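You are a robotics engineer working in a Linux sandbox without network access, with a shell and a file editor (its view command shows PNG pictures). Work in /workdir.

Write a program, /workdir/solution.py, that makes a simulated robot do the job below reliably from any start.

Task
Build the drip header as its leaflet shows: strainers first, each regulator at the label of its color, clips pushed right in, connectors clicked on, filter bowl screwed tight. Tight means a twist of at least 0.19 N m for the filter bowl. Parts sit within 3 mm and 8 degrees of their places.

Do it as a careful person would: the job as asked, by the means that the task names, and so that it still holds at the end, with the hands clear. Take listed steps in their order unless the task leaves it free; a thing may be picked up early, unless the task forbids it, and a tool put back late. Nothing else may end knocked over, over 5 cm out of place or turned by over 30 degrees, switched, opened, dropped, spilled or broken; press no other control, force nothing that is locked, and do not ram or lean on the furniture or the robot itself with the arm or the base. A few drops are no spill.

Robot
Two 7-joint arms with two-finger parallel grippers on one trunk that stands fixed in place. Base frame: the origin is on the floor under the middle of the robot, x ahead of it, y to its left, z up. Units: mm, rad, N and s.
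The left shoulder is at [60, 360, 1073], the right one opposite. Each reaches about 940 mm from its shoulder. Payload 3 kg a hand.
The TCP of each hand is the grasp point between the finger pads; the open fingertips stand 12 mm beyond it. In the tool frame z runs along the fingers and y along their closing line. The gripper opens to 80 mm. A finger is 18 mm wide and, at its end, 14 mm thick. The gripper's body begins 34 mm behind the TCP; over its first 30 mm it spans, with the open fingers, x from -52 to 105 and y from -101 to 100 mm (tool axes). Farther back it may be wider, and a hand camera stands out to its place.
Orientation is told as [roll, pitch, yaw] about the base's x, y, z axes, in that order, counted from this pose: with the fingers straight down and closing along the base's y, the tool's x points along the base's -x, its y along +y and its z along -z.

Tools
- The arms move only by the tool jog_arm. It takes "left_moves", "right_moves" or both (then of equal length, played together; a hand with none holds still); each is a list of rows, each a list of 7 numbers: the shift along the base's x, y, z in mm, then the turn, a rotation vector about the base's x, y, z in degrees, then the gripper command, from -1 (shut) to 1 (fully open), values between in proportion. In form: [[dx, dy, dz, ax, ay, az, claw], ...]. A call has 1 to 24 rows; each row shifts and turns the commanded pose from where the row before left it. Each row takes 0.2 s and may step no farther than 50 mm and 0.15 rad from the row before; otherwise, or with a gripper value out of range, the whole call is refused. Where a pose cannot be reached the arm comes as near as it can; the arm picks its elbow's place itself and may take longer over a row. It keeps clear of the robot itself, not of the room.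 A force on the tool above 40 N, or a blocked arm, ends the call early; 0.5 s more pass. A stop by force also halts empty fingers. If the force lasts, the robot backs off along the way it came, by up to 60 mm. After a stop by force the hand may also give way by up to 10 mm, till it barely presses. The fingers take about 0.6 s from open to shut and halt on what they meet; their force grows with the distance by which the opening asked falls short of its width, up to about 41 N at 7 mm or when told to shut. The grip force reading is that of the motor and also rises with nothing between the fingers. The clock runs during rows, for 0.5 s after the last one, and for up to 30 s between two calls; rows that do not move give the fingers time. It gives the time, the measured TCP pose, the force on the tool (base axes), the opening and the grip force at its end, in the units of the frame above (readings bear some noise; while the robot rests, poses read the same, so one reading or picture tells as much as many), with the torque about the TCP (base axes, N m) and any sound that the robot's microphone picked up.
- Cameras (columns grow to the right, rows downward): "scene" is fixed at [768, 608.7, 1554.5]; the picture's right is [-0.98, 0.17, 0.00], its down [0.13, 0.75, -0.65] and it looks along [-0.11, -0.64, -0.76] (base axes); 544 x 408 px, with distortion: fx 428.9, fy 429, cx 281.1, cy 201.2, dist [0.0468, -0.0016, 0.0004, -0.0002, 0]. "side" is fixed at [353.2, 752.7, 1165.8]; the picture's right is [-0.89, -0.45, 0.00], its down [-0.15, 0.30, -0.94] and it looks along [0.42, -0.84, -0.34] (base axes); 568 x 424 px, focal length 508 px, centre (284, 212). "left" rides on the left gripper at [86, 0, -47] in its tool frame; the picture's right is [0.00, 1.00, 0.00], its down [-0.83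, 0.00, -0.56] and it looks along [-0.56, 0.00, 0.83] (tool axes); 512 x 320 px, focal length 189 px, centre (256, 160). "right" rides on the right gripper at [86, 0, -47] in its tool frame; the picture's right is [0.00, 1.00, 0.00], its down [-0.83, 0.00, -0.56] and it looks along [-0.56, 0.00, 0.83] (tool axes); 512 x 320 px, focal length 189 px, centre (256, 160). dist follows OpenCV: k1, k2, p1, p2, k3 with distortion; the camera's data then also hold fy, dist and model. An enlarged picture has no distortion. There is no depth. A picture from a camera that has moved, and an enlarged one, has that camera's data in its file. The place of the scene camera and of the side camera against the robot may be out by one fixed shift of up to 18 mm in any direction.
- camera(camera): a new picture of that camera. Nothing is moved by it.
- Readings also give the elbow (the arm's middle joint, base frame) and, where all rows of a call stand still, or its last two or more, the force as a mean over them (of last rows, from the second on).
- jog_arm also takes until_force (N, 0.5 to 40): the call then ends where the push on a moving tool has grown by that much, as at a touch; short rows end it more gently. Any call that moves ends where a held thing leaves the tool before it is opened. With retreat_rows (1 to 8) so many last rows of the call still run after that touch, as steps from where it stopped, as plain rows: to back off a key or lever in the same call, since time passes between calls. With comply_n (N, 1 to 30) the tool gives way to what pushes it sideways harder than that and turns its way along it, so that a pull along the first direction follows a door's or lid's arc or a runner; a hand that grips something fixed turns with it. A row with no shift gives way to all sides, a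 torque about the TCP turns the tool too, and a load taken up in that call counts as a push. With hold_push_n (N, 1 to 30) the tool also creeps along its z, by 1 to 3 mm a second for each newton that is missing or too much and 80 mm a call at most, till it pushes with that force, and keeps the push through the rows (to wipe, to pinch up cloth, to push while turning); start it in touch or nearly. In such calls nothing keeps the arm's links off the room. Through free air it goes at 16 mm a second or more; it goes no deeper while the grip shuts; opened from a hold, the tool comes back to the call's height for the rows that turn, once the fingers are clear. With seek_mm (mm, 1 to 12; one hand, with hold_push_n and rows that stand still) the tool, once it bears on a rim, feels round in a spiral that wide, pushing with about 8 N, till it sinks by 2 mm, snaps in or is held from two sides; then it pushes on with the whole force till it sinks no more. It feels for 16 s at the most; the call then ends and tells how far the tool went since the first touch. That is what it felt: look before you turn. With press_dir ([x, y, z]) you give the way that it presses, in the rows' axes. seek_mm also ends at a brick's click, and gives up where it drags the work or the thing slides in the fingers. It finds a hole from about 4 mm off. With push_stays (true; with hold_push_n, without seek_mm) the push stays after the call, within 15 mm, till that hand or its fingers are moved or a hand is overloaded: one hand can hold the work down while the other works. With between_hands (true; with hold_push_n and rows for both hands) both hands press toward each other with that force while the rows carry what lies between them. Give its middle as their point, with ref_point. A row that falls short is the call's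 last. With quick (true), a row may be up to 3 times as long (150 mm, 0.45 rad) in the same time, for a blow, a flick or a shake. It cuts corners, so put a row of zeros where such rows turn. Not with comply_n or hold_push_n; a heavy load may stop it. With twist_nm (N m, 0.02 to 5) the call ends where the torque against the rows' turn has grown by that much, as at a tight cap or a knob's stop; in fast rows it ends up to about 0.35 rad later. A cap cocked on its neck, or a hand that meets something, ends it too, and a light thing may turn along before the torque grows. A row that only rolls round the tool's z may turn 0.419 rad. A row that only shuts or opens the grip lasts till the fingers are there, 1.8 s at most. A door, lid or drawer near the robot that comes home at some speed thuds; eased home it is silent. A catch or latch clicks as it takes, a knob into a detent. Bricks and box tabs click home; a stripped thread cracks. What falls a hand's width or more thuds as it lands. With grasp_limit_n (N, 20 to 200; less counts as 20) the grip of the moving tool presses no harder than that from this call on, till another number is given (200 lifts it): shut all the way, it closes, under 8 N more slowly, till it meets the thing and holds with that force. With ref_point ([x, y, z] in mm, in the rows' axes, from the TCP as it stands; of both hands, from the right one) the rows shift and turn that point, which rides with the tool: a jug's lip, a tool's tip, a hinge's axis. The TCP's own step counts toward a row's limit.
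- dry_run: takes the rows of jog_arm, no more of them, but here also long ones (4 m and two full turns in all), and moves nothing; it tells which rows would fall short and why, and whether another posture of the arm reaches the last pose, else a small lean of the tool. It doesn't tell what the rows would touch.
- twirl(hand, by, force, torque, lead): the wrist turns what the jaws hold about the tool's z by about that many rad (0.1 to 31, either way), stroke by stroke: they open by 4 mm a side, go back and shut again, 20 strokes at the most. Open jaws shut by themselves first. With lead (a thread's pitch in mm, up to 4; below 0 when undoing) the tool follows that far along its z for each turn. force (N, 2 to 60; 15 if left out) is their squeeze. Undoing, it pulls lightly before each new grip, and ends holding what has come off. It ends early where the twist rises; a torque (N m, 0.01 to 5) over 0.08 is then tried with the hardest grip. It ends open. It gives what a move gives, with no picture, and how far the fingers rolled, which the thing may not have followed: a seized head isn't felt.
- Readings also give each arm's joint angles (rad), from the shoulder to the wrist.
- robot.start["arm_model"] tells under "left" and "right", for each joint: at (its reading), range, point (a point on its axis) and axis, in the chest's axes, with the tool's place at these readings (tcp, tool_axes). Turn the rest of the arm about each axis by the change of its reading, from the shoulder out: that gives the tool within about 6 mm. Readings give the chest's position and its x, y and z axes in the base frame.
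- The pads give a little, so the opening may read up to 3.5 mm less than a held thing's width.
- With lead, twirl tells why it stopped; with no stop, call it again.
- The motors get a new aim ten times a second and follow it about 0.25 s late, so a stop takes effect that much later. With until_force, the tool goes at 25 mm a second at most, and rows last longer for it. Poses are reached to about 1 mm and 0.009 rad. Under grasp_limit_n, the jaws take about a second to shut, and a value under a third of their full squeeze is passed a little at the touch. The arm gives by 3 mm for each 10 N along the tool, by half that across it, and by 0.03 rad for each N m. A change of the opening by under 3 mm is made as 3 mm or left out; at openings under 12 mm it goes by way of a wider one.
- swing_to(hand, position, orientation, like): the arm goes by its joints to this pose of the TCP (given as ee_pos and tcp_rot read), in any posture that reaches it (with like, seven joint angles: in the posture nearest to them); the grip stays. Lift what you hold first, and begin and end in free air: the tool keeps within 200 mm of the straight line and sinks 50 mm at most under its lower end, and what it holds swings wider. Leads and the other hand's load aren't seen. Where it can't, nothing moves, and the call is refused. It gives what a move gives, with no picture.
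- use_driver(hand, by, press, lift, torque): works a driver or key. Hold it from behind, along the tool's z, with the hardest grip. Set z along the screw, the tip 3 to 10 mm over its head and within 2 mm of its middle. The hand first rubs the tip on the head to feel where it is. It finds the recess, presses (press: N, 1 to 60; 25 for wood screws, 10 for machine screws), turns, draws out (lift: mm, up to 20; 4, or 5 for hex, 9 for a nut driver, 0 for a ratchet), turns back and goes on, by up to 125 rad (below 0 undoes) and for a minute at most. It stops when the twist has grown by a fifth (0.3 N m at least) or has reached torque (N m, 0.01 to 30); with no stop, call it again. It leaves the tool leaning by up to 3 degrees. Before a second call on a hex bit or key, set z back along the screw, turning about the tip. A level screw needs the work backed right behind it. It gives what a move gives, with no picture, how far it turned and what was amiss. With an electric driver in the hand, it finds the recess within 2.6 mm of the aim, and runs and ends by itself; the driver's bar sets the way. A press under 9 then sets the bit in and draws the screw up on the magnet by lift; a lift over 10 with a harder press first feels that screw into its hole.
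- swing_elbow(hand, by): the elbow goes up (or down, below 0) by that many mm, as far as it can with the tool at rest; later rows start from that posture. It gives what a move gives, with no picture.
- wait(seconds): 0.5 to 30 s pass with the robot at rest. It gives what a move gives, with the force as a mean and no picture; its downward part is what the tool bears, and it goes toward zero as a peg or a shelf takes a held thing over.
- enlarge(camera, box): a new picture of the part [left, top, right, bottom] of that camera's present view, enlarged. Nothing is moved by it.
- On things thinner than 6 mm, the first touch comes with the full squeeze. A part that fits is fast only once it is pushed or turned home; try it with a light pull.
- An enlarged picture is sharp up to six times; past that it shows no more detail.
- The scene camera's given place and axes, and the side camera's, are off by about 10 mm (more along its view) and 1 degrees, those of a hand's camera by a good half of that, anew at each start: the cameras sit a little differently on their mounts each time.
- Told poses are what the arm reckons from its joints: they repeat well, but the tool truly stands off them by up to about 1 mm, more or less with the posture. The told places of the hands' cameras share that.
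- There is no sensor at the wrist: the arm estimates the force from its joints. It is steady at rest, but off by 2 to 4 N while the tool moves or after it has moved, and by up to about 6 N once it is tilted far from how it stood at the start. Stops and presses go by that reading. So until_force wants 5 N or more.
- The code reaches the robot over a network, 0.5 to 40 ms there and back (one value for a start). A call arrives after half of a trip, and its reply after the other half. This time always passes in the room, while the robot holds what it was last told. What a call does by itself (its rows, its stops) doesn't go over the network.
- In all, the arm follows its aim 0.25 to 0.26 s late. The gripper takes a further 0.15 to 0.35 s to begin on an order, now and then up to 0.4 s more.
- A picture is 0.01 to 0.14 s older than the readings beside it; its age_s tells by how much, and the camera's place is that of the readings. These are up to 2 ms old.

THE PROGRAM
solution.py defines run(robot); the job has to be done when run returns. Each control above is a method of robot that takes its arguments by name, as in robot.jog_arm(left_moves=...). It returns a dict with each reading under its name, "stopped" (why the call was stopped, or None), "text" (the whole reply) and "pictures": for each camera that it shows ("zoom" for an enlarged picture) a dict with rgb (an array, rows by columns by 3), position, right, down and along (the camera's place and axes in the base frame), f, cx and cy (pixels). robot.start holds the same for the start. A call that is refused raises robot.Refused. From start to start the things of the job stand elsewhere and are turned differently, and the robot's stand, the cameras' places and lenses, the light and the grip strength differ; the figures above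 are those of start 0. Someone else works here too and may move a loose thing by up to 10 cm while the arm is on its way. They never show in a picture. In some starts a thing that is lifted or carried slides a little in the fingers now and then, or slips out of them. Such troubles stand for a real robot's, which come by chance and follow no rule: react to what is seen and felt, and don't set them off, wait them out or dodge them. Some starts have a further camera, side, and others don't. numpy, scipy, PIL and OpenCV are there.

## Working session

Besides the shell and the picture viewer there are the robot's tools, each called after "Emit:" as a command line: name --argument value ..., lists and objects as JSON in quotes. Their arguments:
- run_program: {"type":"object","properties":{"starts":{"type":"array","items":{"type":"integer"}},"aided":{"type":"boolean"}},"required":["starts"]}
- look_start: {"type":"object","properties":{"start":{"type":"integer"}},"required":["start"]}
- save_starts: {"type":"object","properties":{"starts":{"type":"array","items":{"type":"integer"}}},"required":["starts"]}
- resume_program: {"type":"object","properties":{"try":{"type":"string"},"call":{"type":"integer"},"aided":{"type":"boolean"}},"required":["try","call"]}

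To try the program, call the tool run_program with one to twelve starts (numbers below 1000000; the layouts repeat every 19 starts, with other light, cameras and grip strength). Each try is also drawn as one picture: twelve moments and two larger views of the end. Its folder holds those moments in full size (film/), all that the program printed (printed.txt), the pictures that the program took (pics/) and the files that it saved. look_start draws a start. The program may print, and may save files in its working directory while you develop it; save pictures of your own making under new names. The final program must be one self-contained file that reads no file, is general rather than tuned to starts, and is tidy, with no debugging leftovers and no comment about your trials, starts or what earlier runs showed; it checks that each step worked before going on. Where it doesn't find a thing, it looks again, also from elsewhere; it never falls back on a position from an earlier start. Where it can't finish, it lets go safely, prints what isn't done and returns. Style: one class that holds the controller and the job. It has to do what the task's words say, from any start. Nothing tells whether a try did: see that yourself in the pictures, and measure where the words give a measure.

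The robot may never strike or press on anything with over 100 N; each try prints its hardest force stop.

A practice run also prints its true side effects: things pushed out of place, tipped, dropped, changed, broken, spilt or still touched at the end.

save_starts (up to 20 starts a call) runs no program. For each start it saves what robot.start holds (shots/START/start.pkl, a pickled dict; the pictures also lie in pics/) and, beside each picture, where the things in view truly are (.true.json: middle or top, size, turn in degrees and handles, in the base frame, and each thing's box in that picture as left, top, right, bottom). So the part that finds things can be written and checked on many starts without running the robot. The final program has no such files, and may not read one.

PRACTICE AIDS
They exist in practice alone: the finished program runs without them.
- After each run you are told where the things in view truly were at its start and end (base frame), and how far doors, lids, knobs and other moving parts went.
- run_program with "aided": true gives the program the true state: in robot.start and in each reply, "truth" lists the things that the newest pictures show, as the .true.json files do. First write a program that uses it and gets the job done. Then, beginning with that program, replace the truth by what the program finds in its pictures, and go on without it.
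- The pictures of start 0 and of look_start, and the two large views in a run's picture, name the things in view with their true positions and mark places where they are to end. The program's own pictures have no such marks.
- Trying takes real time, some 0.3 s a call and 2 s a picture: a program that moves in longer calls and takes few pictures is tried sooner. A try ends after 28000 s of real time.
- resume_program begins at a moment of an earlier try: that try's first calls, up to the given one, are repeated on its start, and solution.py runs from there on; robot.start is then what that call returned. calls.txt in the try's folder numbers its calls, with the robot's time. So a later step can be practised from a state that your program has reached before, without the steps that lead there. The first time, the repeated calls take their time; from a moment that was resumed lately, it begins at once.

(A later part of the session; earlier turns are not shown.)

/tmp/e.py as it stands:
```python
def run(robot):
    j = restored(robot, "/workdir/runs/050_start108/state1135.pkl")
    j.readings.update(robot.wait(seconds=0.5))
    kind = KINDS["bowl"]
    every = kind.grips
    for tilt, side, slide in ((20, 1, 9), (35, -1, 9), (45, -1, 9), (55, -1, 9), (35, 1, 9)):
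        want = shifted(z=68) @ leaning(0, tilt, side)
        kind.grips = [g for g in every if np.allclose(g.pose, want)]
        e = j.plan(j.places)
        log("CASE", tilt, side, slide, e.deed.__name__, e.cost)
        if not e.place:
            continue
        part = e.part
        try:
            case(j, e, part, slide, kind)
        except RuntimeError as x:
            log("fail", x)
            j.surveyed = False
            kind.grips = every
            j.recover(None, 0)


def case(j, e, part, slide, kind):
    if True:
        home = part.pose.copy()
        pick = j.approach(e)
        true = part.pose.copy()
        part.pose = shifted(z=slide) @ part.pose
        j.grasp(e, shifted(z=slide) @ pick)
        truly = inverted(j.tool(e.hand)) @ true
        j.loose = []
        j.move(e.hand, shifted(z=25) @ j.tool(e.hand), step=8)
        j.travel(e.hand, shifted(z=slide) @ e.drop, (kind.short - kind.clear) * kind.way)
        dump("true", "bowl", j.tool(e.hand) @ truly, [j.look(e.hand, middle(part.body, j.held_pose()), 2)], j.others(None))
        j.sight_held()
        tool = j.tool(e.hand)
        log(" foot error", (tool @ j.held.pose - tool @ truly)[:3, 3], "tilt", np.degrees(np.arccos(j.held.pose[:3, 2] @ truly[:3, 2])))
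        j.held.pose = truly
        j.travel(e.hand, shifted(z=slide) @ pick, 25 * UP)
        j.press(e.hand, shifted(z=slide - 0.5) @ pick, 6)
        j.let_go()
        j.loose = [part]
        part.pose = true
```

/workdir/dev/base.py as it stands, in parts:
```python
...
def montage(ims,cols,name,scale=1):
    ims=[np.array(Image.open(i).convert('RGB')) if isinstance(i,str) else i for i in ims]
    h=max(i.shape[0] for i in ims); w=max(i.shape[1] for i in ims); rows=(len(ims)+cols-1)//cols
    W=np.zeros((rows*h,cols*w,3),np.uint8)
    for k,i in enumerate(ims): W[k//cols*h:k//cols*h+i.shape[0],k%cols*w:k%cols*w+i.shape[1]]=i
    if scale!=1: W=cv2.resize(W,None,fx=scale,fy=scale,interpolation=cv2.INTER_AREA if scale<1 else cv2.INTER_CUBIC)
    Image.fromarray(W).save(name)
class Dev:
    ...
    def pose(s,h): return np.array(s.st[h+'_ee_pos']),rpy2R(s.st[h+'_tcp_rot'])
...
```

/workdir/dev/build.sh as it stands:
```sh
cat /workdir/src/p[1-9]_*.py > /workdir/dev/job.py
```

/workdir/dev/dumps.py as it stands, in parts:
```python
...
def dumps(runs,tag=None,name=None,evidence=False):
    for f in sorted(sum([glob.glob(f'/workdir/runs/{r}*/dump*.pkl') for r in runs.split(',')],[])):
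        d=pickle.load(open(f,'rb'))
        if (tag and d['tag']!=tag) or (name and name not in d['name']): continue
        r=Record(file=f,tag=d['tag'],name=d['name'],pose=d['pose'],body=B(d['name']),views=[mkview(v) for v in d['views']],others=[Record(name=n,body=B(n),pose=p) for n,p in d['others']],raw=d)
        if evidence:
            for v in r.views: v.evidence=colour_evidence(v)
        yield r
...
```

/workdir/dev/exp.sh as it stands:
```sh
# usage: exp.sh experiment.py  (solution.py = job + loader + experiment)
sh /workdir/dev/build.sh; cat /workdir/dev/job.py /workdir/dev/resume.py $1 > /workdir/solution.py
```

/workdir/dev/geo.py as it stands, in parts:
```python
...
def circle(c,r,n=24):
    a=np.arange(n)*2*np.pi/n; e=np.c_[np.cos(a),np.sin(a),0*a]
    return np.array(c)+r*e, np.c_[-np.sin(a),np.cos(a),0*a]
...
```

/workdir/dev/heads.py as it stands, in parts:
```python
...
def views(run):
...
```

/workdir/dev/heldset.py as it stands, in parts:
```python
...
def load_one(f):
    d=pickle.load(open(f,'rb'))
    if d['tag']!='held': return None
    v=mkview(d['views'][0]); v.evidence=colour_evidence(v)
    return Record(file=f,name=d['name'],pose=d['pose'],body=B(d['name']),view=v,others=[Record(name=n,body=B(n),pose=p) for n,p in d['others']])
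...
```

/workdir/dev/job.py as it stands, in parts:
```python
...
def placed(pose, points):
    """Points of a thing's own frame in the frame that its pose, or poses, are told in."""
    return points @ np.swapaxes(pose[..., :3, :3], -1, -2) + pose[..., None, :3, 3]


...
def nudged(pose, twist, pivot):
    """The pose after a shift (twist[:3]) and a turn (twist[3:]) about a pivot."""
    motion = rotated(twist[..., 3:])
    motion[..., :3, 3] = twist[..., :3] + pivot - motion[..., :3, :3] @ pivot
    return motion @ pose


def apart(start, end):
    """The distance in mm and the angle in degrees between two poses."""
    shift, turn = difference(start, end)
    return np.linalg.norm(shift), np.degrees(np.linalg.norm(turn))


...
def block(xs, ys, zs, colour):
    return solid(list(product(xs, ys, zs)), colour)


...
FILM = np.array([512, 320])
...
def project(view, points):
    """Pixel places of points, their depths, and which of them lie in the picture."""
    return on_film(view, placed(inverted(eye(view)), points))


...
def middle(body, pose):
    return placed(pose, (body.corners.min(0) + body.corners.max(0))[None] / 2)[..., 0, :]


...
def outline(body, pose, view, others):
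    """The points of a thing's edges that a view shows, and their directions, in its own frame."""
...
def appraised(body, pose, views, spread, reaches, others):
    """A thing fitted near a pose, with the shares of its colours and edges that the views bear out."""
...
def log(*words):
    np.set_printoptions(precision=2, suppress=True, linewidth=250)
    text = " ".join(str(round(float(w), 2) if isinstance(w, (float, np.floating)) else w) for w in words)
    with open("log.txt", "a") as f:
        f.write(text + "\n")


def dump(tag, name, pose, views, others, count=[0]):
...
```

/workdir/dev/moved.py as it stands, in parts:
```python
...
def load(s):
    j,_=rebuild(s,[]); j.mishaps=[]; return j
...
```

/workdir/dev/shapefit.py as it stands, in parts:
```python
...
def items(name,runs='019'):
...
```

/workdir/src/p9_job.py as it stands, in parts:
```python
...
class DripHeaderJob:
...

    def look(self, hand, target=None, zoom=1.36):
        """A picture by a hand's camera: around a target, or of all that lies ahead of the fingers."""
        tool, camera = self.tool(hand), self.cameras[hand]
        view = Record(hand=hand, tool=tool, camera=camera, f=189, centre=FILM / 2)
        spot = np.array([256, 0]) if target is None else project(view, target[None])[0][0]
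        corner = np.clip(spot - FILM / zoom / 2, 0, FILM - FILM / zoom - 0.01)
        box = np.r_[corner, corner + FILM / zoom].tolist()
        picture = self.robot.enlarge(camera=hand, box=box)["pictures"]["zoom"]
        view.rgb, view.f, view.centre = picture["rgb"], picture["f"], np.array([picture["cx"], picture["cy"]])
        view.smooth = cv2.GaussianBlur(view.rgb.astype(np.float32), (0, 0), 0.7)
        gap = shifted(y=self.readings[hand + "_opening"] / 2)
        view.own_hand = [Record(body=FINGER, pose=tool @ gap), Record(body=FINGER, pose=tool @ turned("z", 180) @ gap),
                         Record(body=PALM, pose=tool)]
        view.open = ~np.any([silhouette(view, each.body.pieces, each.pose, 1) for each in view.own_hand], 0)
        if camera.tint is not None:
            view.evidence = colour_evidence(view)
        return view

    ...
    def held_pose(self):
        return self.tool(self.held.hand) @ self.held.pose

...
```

```bash
cd /workdir && cat > /tmp/a.py <<'E'
from dumps import *
import collections
D=collections.defaultdict(list)
for r in dumps('050,048'):
  for i,v in enumerate(r.views):
    P=placed(r.pose,r.body.corners)
    full=Record(**{**vars(v),'f':189,'centre':FILM/2}); pf=np.clip(project(full,P)[0],0,FILM)
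    z=min(v.f/189,*(FILM/(np.ptp(pf,axis=0)+30)))
    D[r.tag,i,r.name.split()[-1]].append(z)
for k,v in sorted(D.items()): print(k,len(v),np.percentile(v,[0,10,25,50,100]).round(2))
E
dev/py /tmp/a.py; grep -n "self.look(" src/p9_job.py
```

```text
('empty', 0, 'bowl') 4 [1.52 1.53 1.54 1.58 2.5 ]
('empty', 0, 'clip') 17 [2.5 2.5 2.5 2.5 2.5]
('empty', 0, 'connector') 66 [2.23 2.38 2.5  2.5  2.5 ]
('empty', 0, 'regulator') 16 [1.35 1.64 2.5  2.5  2.5 ]
('empty', 0, 'screen') 4 [2.5 2.5 2.5 2.5 2.5]
('empty', 0, 'strainer') 16 [2.5 2.5 2.5 2.5 2.5]
('empty', 1, 'bowl') 4 [1.87 1.88 1.89 1.95 2.5 ]
('empty', 1, 'clip') 17 [2.5 2.5 2.5 2.5 2.5]
('empty', 1, 'connector') 66 [1.79 2.31 2.5  2.5  2.5 ]
('empty', 1, 'regulator') 16 [1.71 2.16 2.5  2.5  2.5 ]
('empty', 1, 'screen') 4 [2.5 2.5 2.5 2.5 2.5]
('empty', 1, 'strainer') 16 [2.5 2.5 2.5 2.5 2.5]
('held', 0, 'bowl') 29 [1.05 1.2  1.27 1.98 2.  ]
('held', 0, 'clip') 80 [1.67 1.83 2.   2.   2.  ]
('held', 0, 'connector') 75 [2. 2. 2. 2. 2.]
('held', 0, 'regulator') 69 [1.42 1.72 2.   2.   2.  ]
('held', 0, 'screen') 16 [2. 2. 2. 2. 2.]
('held', 0, 'strainer') 66 [2. 2. 2. 2. 2.]
('hover', 0, 'bowl') 22 [2.36 2.39 2.49 2.5  2.5 ]
('hover', 0, 'clip') 90 [2.5 2.5 2.5 2.5 2.5]
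('hover', 0, 'connector') 81 [2.5 2.5 2.5 2.5 2.5]
('hover', 0, 'regulator') 71 [2.5 2.5 2.5 2.5 2.5]
('hover', 0, 'screen') 16 [2.5 2.5 2.5 2.5 2.5]
('hover', 0, 'strainer') 69 [2.5 2.5 2.5 2.5 2.5]
('hover', 1, 'bowl') 22 [1.48 1.69 1.79 1.9  2.5 ]
('hover', 1, 'clip') 89 [2.5 2.5 2.5 2.5 2.5]
('hover', 1, 'connector') 80 [2.5 2.5 2.5 2.5 2.5]
('hover', 1, 'regulator') 70 [1.64 2.25 2.5  2.5  2.5 ]
('hover', 1, 'screen') 16 [2.5 2.5 2.5 2.5 2.5]
('hover', 1, 'strainer') 69 [2.28 2.5  2.5  2.5  2.5 ]
('seated', 0, 'bowl') 29 [1.5  1.58 1.65 1.91 2.5 ]
('seated', 0, 'clip') 68 [2.5 2.5 2.5 2.5 2.5]
('seated', 0, 'connector') 69 [2.01 2.22 2.41 2.5  2.5 ]
('seated', 0, 'regulator') 66 [1.36 1.92 2.5  2.5  2.5 ]
('seated', 0, 'screen') 16 [2.5 2.5 2.5 2.5 2.5]
('seated', 0, 'strainer') 67 [2.12 2.5  2.5  2.5  2.5 ]
('seated', 1, 'bowl') 29 [1.89 1.99 2.23 2.42 2.5 ]
('seated', 1, 'clip') 68 [2.5 2.5 2.5 2.5 2.5]
('seated', 1, 'connector') 69 [1.77 2.02 2.24 2.5  2.5 ]
('seated', 1, 'regulator') 66 [1.69 2.3  2.5  2.5  2.5 ]
('seated', 1, 'screen') 16 [2.5 2.5 2.5 2.5 2.5]
('seated', 1, 'strainer') 67 [2.5 2.5 2.5 2.5 2.5]
147:            views.append(self.look(hand))
164:                    own.append(self.look(hand, target, 2))
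374:            views.append(self.look(hand, middle(part.body, fit.pose), 2.5))
411:        view = self.look(held.hand, middle(held.body, self.held_pose()), 2)
518:        views = [self.look(hand, middle(part.body, seat), 2.5)]
520:        views.append(self.look(hand, middle(part.body, seat), 2.5))
```

```bash
cd /workdir && python3 - <<'E'
p='src/p9_job.py'; s=open(p).read()
old=s[s.index('    def look(self, hand, target=None'):s.index('        picture = self.robot.enlarge(')]
new='''    def look(self, hand, points=None, zoom=1.36):
        """A picture by a hand's camera: wide enough for the points, or of all that lies ahead of the fingers."""
        tool, camera = self.tool(hand), self.cameras[hand]
        view = Record(hand=hand, tool=tool, camera=camera, f=189, centre=FILM / 2)
        spots = np.array([[256, 0]]) if points is None else np.clip(project(view, points)[0], 0, FILM)
        size = FILM * np.clip(((np.ptp(spots, axis=0) + 30) / FILM).max(), 1 / zoom, 0.95)
        corner = np.clip((spots.min(0) + spots.max(0) - size) / 2, 0, FILM - size - 0.01)
        box = np.r_[corner, corner + size].tolist()
'''
s=s.replace(old,new)
s=s.replace('self.look(hand, target, 2)','self.look(hand, target[None], 2)')
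s=s.replace('self.look(hand, middle(part.body, fit.pose), 2.5)','self.look(hand, placed(fit.pose, part.body.corners), 2.5)')
s=s.replace('self.look(held.hand, middle(held.body, self.held_pose()), 2)','self.look(held.hand, placed(self.held_pose(), held.body.corners), 2)')
s=s.replace('self.look(hand, middle(part.body, seat), 2.5)','self.look(hand, placed(seat, part.body.corners), 2.5)')
open(p,'w').write(s)
s=open('/tmp/e.py').read()
s=s.replace('middle(part.body, j.held_pose())','placed(j.held_pose(), part.body.corners)').replace('((20, 1, 9), (35, -1, 9), (45, -1, 9), (55, -1, 9), (35, 1, 9))','((20, 1, 9), (35, -1, 9), (45, -1, 9), (55, -1, 9), (65, -1, 9), (20, -1, 9), (20, 1, 0), (45, -1, 0))')
open('/tmp/e.py','w').write(s)
E
sh dev/exp.sh /tmp/e.py
```

```text
(no output)
```

Emit:
resume_program --try "runs/050_start108" --call 583

```text
start 108: the program crashed; ended at 1285 s after 69 calls; force stops 0; side effects: none; picture: runs/054_start108/film.png
truly, at the start (base frame, mm): mesh strainer middle [578.0, 133.0, 769.0], turned -64.0 degrees; green flow regulator middle [845.0, -456.0, 777.0], turned 134.0 degrees; locking clip middle [655.0, 55.0, 749.0], turned -34.0 degrees; mesh strainer middle [632.0, 155.0, 769.0], turned 136.0 degrees; red flow regulator middle [723.0, -318.0, 781.0], turned -90.0 degrees; locking clip middle [640.0, -19.0, 749.0], turned -110.0 degrees; mesh strainer middle [582.0, 194.0, 769.0], turned -128.0 degrees; yellow flow regulator middle [819.0, -379.0, 777.0], turned -103.0 degrees; locking clip middle [559.0, -69.0, 749.0], turned -28.0 degrees; mesh strainer middle [679.0, 372.0, 769.0], turned 67.0 degrees; blue flow regulator middle [785.0, -496.0, 777.0], turned -10.0 degrees; locking clip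 middle [652.0, -172.0, 749.0], turned -57.0 degrees; filter screen middle [695.0, 229.0, 770.0], turned -127.0 degrees; hose connector middle [642.0, -287.0, 753.0], turned 54.0 degrees; hose connector middle [638.0, -352.0, 753.0], turned 6.0 degrees; hose connector middle [587.0, -485.0, 753.0], turned -18.0 degrees
truly, at the end (base frame, mm): green flow regulator middle [775.0, -6.0, 840.0], turned 84.0 degrees; locking clip middle [762.0, -136.0, 825.0], turned -89.0 degrees; red flow regulator middle [774.0, -70.0, 840.0], turned 141.0 degrees; locking clip middle [762.0, -5.0, 825.0], turned -90.0 degrees; yellow flow regulator middle [775.0, -135.0, 840.0], turned -72.0 degrees; locking clip middle [763.0, -70.0, 825.0], turned -89.0 degrees; blue flow regulator middle [776.0, -200.0, 840.0], turned 6.0 degrees; locking clip middle [763.0, -200.0, 825.0], turned -90.0 degrees; filter screen middle [775.0, 85.0, 838.0], turned 180.0 degrees; hose connector middle [776.0, -200.0, 881.0], turned -159.0 degrees; hose connector middle [775.0, -5.0, 881.0], turned 119.0 degrees; hose connector middle [775.0, -70.0, 881.0], turned 101.0 degrees; hose connector middle [775.0, -135.0, 881.0], turned -160.0 degrees; filter bowl middle [770.0, 248.0, 782.0], turned -99.0 degrees; drip header leaflet middle [979.0, -50.0, 873.0], turned -88.0 degrees
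Traceback (most recent call last):
  File "solution.py", line 1550, in run
    e = j.plan(j.places)
  File "solution.py", line 1147, in plan
    for errand in (errand for part in self.loose if part.name in names for errand in self.remedies(part)):
                  ^^^^^^^^^^^^^^^^^^^^^^^^^^^^^^^^^^^^^^^^^^^^^^^^^^^^^^^^^^^^^^^^^^^^^^^^^^^^^^^^^^^^^^^
  File "solution.py", line 1147, in <genexpr>
    for errand in (errand for part in self.loose if part.name in names for errand in self.remedies(part)):
                                                                                     ~~~~~~~~~~~~~^^^^^^
  File "solution.py", line 1164, in remedies
    yield self.turning_over(part)
          ~~~~~~~~~~~~~~~~~^^^^^^
  File "solution.py", line 1190, in turning_over
    for arm, index in np.argwhere(np.isfinite(picks[0][0]) & cheapest(picks, 20)):
                                                             ~~~~~~~~^^^^^^^^^^^
  File "solution.py", line 816, in cheapest
    return np.isfinite(costs) & (costs <= np.sort(costs)[count - 1])
                                          ~~~~~~~~~~~~~~^^^^^^^^^^^
IndexError: index 19 is out of bounds for axis 0 with size 2
```

```bash
cd /workdir && cut -c1-200 runs/054*/log.txt | grep -v grip; sed -i 's/053_/054_/; ' /tmp/a.py; cat > /tmp/a.py <<'E'
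from dumps import *
ims=[]
for r in dumps('054_start108','true','bowl',True):
    v=r.views[0]
    im=v.rgb.copy()
    p,_=outline(r.body,r.pose,v,r.others)
    for u in project(v,placed(r.pose,p))[0]: cv2.circle(im,tuple(np.round(u).astype(int).tolist()),1,(255,0,255),-1)
    ims.append(im)
montage(ims,3,'/tmp/a.png')
E
dev/py /tmp/a.py
```

```text
CASE 20 1 9 insert 0.25
 hover [-0.64  0.09  0.37] [0.   0.02 0.  ] 0.6 0.93
 hover [-0.53  0.26  0.01] [0.   0.02 0.  ] 0.58 0.93
 held [-2.4  -0.4  10.38] [-0.25  1.28 -0.09] 0.68 0.54
 foot error [ 1.89 -0.2  -1.47] tilt 0.94
CASE 35 -1 9 insert 0.52
 hover [-0.25  0.75 -0.06] [ 0.02 -0.   -0.  ] 0.52 0.93
 hover [ 0.83  0.09 -0.46] [ 0.   -0.01  0.  ] 0.61 0.92
 held [ 5.62 -0.13  6.37] [ 0.02 -0.   -0.03] 0.69 0.52
 foot error [-0.75  0.5   0.66] tilt 0.13
CASE 45 -1 9 insert 0.77
 hover [1.97 3.55 0.58] [ 0.03 -0.03 -0.  ] 0.41 0.93
 hover [ 1.2   0.46 -0.46] [ 0.01 -0.02  0.  ] 0.55 0.91
 held [ 0.48 -0.11  0.57] [ 0.36 -2.06 -0.33] 0.63 0.45
 foot error [-0.87 -1.06  8.29] tilt 2.0
CASE 55 -1 9 insert 1.07
 hover [ 0.75  2.81 -0.13] [0.02 0.   0.  ] 0.46 0.91
 hover [ 0.2  -0.26 -0.51] [-0.02  0.01 -0.  ] 0.53 0.93
 held [6.65 0.07 4.52] [ 0.02 -2.38 -0.05] 0.75 0.6
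 foot error [ 0.49 -1.44  1.3 ] tilt 2.51
```

View /tmp/a.png

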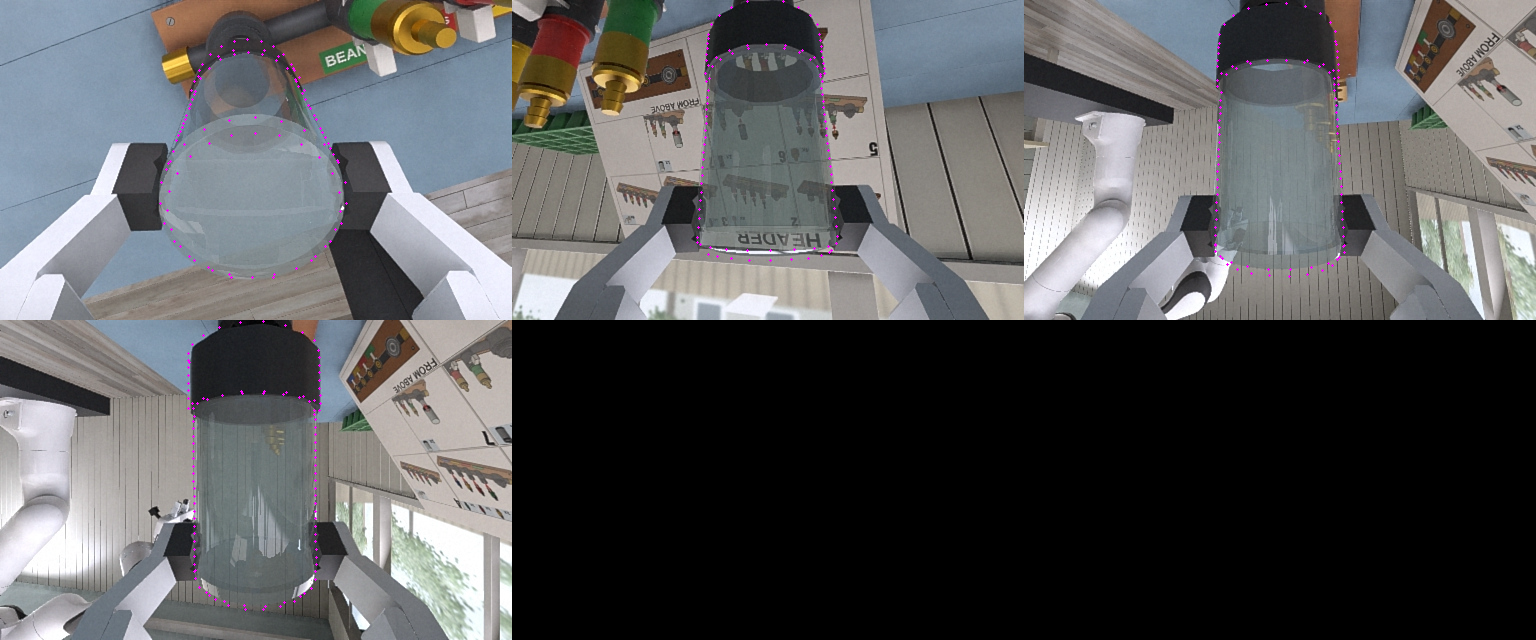

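```bash
cd /workdir && cat > /tmp/a.py <<'E'
import glob,re,numpy as np
n=0
for run in sorted(glob.glob('/workdir/runs/0[2-5]*/log.txt')):
    L=open(run).read().split('\n'); e=None
    for i,l in enumerate(L):
        if l.startswith('ERRAND'): e=l; first=True
        if l.startswith(' held') and e:
            a=re.findall(r'\[(.*?)\]',l)
            if len(a)<2: continue
            s,t=[np.array(x.split(),float) for x in a[:2]]; n+=first
            if first and (np.linalg.norm(s)>3.6 or abs(t[1])>5):
                nxt=[x.split()[1] for x in L[i:i+8] if x.startswith((' eased',' pushed'))]
                print(run.split('/')[-2],' '.join(e.split()[2:5]),s,t[1],l.split(']')[-1],'z',e.split()[-1],nxt)
            first=False
print(n)
E
python3 /tmp/a.py
```

```text
028_start29 insert green regulator [-2.57  0.45  3.36] -0.43  0.9 z -0.82] ['1.09', '1.0']
028_start39 insert strainer right [ 0.5   0.53 -0.48] 5.61  0.91 z -0.71] ['6.03']
028_start43 insert screen left [ 3.78 -0.35 -0.85] -2.95  0.82 z -0.82] ['3.37', '3.4', '3.41']
028_start45 insert strainer right [-0.29 -0.01  1.03] -5.95  0.9 z -0.71] ['41.53', '41.87']
029_start21 insert clip left [-4.27 -0.08  4.62] -1.77  0.75 z -0.71] ['8.95', '8.23', '7.43']
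029_start21 set_down clip right [-0.51  0.47  4.4 ] -5.35  0.87 z -1.] []
029_start25 insert strainer right [ 2.18  0.35 -4.19] -2.0  0.44 z -0.42] ['29.76', '13.38']
029_start25 insert yellow regulator [-7.1  -0.55 10.47] -0.85  0.83 z -0.82] ['0.79', '-0.14']
029_start25 insert clip left [-3.78  0.19  2.5 ] 0.43  0.9 z -0.71] ['12.17', '10.34', '9.82']
033_start37 -4 [ 0.81 -0.07 -0.1 ] -5.82  0.9 z -4 ['18.41', '-0.9']
033_start37 6 [-0.33  0.4   0.64] 5.42  0.88 z 6 ['14.25', '13.52', '13.12']
034_start41 insert clip right [-0.28 -0.11  4.04] -2.87  0.88 z -0.82] ['-0.14', '-0.12']
034_start69 set_down yellow regulator [-3.34  0.93  1.09] -4.04  0.74 z -1.] []
038_start48 insert strainer left [ 1.04 -0.38  3.5 ] -0.93  0.71 z -0.82] ['6.8']
038_start55 insert connector left [ 0.52 -0.27  4.8 ] -2.13  0.44 z -0.82] ['23.24']
038_start55 set_down bowl left [-4.99 -0.65 -1.92] -1.04  0.76 z -1.] []
043_start75 insert clip right [-2.23 -0.07  3.16] -1.63  0.93 z -0.82] ['-0.01', '-0.12']
048_start76 set_down bowl left [ 4.26 -0.04  7.19] 14.0  0.81 z -0.91] []
048_start92 insert strainer left [2.43 0.32 3.08] 0.69  0.72 z -0.82] ['6.15']
050_start108 insert green regulator [-1.92 -0.72  8.65] 2.29  0.81 0.61 z -0.94] ['0.27', '-0.32']
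050_start108 insert bowl left [-5.35 -0.08 11.18] -5.67  0.7 0.28 z -0.82] ['11.92', '11.63']
050_start113 insert clip right [-7.88  0.23  9.01] -6.63  0.89 0.72 z -0.82] ['4.54', '3.79', '0.34']
1168
```

```bash
cd /workdir && cat > dev/slides.py <<'E'
# candidates of the in-hand fit from wrong priors -> data/slides.pkl
from heldset import *
def cands(body,pose,view,others):
    axes = view.tool[:3, :3].T
    play = np.block([[np.diag([2, 0.5, 2]) @ axes, np.zeros((3, 3))],[np.zeros((3, 3)), np.diag(np.radians([0.5, 4, 0.5])) @ axes]])
    slides = np.r_[np.zeros((1, 6)), np.random.default_rng(0).normal(size=(120, 6)) * (1, 0, 1, 0, 1, 0)] @ play
    fits = [appraised(body, pose, [view], play, (2.5, 1.5, 1, 0.7, 0.7, 0.4), others)]
    for twists, reach in ((slides[:40], 1.6), (2.8 * slides, 3)):
        fits += [appraised(body, start, [view], play, (reach, 1.5, 1, 0.7, 0.4), others) for start in nudged(pose, twists, view.tool[:3, 3])]
    return np.array([f.pose for f in fits]),np.array([(f.edges,f.colours) for f in fits])
def one(f):
    r=load_one(f)
    if r is None: return None
    v=r.view; rng=np.random.default_rng(int(f[-7:-4])); tcp=v.tool[:3,3]
    others=[o for o in r.others if o.name not in('rack','header') and np.linalg.norm(o.pose[:3,3]-tcp)<90]
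    P,S=cands(r.body,r.pose,v,others); out=dict(file=f,name=r.name,tool=v.tool,cases=[('none',r.pose,P,S)])
    true=P[np.argmax(S[:41,0]+S[:41,1]/2-np.array([sum(apart(r.pose,p)) for p in P[:41]])/80)]
    out['true']=true
    for tag,tw in (('down',np.r_[0,0,rng.uniform(6,17),0,0,0]),('turn',np.r_[0,0,rng.uniform(0,4),np.radians(rng.choice([-1,1])*rng.uniform(8,18))*v.tool[:3,1]])):
        prior=nudged(r.pose,tw,tcp); out['cases'].append((tag,prior,*cands(r.body,prior,v,others)))
    return out
if __name__=='__main__':
    files=sorted(sum([glob.glob(f'/workdir/runs/{r}*/dump*.pkl') for r in sys.argv[1].split(',')],[]))[::int(sys.argv[2])]
    with Pool(2) as p: R=[r for r in p.imap(one,files,4) if r]
    pickle.dump(R,open('/workdir/data/'+sys.argv[3],'wb')); print(len(R))
E
time dev/py dev/slides.py 050_start11[1-4] 1 slides.pkl
```

```text
80
real	5m24.979s
user	10m39.744s
sys	0m0.508s
```

```bash
cd /workdir && cat > /tmp/ev.py <<'E'
from dumps import *
import collections
R=sum([pickle.load(open('/workdir/data/'+f,'rb')) for f in sys.argv[1:]],[])
def err(name,P,T):
    if name=='clip': d=placed(P,np.array([[25.,0,2]]))[0]-placed(T,np.array([[25.,0,2]]))[0]; l=T[:3,:3].T@d; return np.hypot(l[1],l[2]),abs(l[0])
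    d=T[:3,:3].T@(P-T)[:3,3]; return np.hypot(d[0],d[1]),abs(d[2])
def choose(prior,P,S,thr,div,cap,bonus,cw=.5):
    D=np.array([sum(apart(prior,p)) for p in P]); sc=S[:,0]+cw*S[:,1]-np.minimum(D/div,cap); sc[0]+=bonus
    b=sc[:42].argmax()
    return b if S[b,0]>thr else sc.argmax()
for par in [(0.68,80,.2,.06),(0.8,80,.2,.06),(1.1,80,.2,.06),(1.1,80,.12,.06),(1.1,150,.12,.06),(1.1,150,.08,.04),(1.1,300,.06,.04),(1.1,150,.12,.06,1)]:
    C=collections.defaultdict(list)
    for r in R:
        for tag,prior,P,S in r['cases']:
            e=err(r['name'],P[choose(prior,P,S,*par)],r['true']); C[tag,r['name'].split()[-1][:5]].append(e[0]>2 or e[1]>3)
    print(par,' | '.join(t+' '+' '.join(f'{k[1]} {sum(v)}/{len(v)}' for k,v in C.items() if k[0]==t) for t in('none','down','turn')))
E
dev/py /tmp/ev.py slides.pkl
```

```text
(0.68, 80, 0.2, 0.06) none strai 0/16 regul 0/17 clip 0/18 conne 1/19 scree 0/4 bowl 1/6 | down strai 10/16 regul 1/17 clip 1/18 conne 8/19 scree 0/4 bowl 5/6 | turn strai 2/16 regul 0/17 clip 0/18 conne 10/19 scree 0/4 bowl 2/6
(0.8, 80, 0.2, 0.06) none strai 0/16 regul 0/17 clip 0/18 conne 1/19 scree 0/4 bowl 1/6 | down strai 9/16 regul 1/17 clip 1/18 conne 7/19 scree 0/4 bowl 5/6 | turn strai 2/16 regul 0/17 clip 0/18 conne 9/19 scree 0/4 bowl 2/6
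(1.1, 80, 0.2, 0.06) none strai 0/16 regul 0/17 clip 0/18 conne 1/19 scree 0/4 bowl 1/6 | down strai 9/16 regul 1/17 clip 1/18 conne 7/19 scree 0/4 bowl 5/6 | turn strai 2/16 regul 0/17 clip 0/18 conne 9/19 scree 0/4 bowl 2/6
(1.1, 80, 0.12, 0.06) none strai 0/16 regul 0/17 clip 0/18 conne 1/19 scree 0/4 bowl 1/6 | down strai 9/16 regul 1/17 clip 1/18 conne 7/19 scree 0/4 bowl 2/6 | turn strai 2/16 regul 0/17 clip 0/18 conne 4/19 scree 0/4 bowl 2/6
(1.1, 150, 0.12, 0.06) none strai 0/16 regul 0/17 clip 0/18 conne 1/19 scree 0/4 bowl 1/6 | down strai 9/16 regul 1/17 clip 1/18 conne 7/19 scree 0/4 bowl 1/6 | turn strai 2/16 regul 0/17 clip 0/18 conne 6/19 scree 0/4 bowl 2/6
(1.1, 150, 0.08, 0.04) none strai 0/16 regul 0/17 clip 0/18 conne 1/19 scree 0/4 bowl 1/6 | down strai 9/16 regul 1/17 clip 1/18 conne 7/19 scree 0/4 bowl 1/6 | turn strai 2/16 regul 0/17 clip 0/18 conne 4/19 scree 0/4 bowl 2/6
(1.1, 300, 0.06, 0.04) none strai 0/16 regul 0/17 clip 0/18 conne 1/19 scree 0/4 bowl 1/6 | down strai 9/16 regul 1/17 clip 1/18 conne 7/19 scree 0/4 bowl 1/6 | turn strai 2/16 regul 0/17 clip 0/18 conne 3/19 scree 0/4 bowl 2/6
(1.1, 150, 0.12, 0.06, 1) none strai 0/16 regul 0/17 clip 0/18 conne 2/19 scree 0/4 bowl 2/6 | down strai 8/16 regul 1/17 clip 1/18 conne 7/19 scree 0/4 bowl 3/6 | turn strai 3/16 regul 0/17 clip 0/18 conne 8/19 scree 0/4 bowl 2/6
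```

```bash
cd /workdir; ls; ls src dev; wc -l src/*; cat dev/ship.sh; cat dev/final.py
```

```text
data
dev
m1.png
m2.png
pics
runs
shots
solution.py
src
start0
summ.py
summ.txt
dev:
__pycache__
base.py
brief.sh
build.sh
bycall.py
cal_A_left.pkl
cal_A_right.pkl
cal_B_left.pkl
cal_B_right.pkl
callof.py
drops.py
dumps.py
exp.sh
final.py
fit1.py
geo.py
heads.py
heldset.py
job.py
moved.py
off.py
pics.py
plans.py
pushes.py
py
rect.py
replay.py
resid.py
resume.py
seated.py
shapefit.py
ship.sh
show.py
slides.py
stock.py
surveys.py

src:
p1_geometry.py
p2_shapes.py
p3_things.py
p4_vision.py
p5_room.py
p8_dev.py
p9_job.py
  151 src/p1_geometry.py
   97 src/p2_shapes.py
  151 src/p3_things.py
  351 src/p4_vision.py
   75 src/p5_room.py
   28 src/p8_dev.py
  665 src/p9_job.py
 1518 total
sh /workdir/dev/build.sh; cp /workdir/dev/job.py /workdir/solution.py; python3 -c "import ast;ast.parse(open('/workdir/solution.py').read())"
import glob,re,ast,builtins
text=''.join(open(f).read() for f in sorted(glob.glob('/workdir/src/p[1-9]_*.py')) if 'p8' not in f)
text=''.join(l for l in text.splitlines(True) if not re.match(r'\s*(log|dump|save)\(',l))
tree=ast.parse(text)
loads={n.id for n in ast.walk(tree) if isinstance(n,ast.Name) and isinstance(n.ctx,ast.Load)}|{n.attr for n in ast.walk(tree) if isinstance(n,ast.Attribute) and isinstance(n.ctx,ast.Load)}
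for n in ast.walk(tree):
    if isinstance(n,ast.FunctionDef):
        if n.name not in loads and n.name not in('run','__init__'): print('unused function',n.name)
        L={m.id for m in ast.walk(n) if isinstance(m,ast.Name) and isinstance(m.ctx,ast.Load)}
        for v in {m.id for m in ast.walk(n) if isinstance(m,ast.Name) and isinstance(m.ctx,ast.Store)}|{a.arg for a in n.args.args}:
            if v not in L and v not in('_','self'): print('unused',v,'in',n.name)
for n in tree.body:
    if isinstance(n,ast.Assign):
        for m in ast.walk(n.targets[0]):
            if isinstance(m,ast.Name) and m.id not in loads: print('unused',m.id)
for i,l in enumerate(text.splitlines()):
    if len(l)>120: print('long',i+1)
open('/workdir/solution.py','w').write(text); print(len(text.splitlines()),'lines')
```

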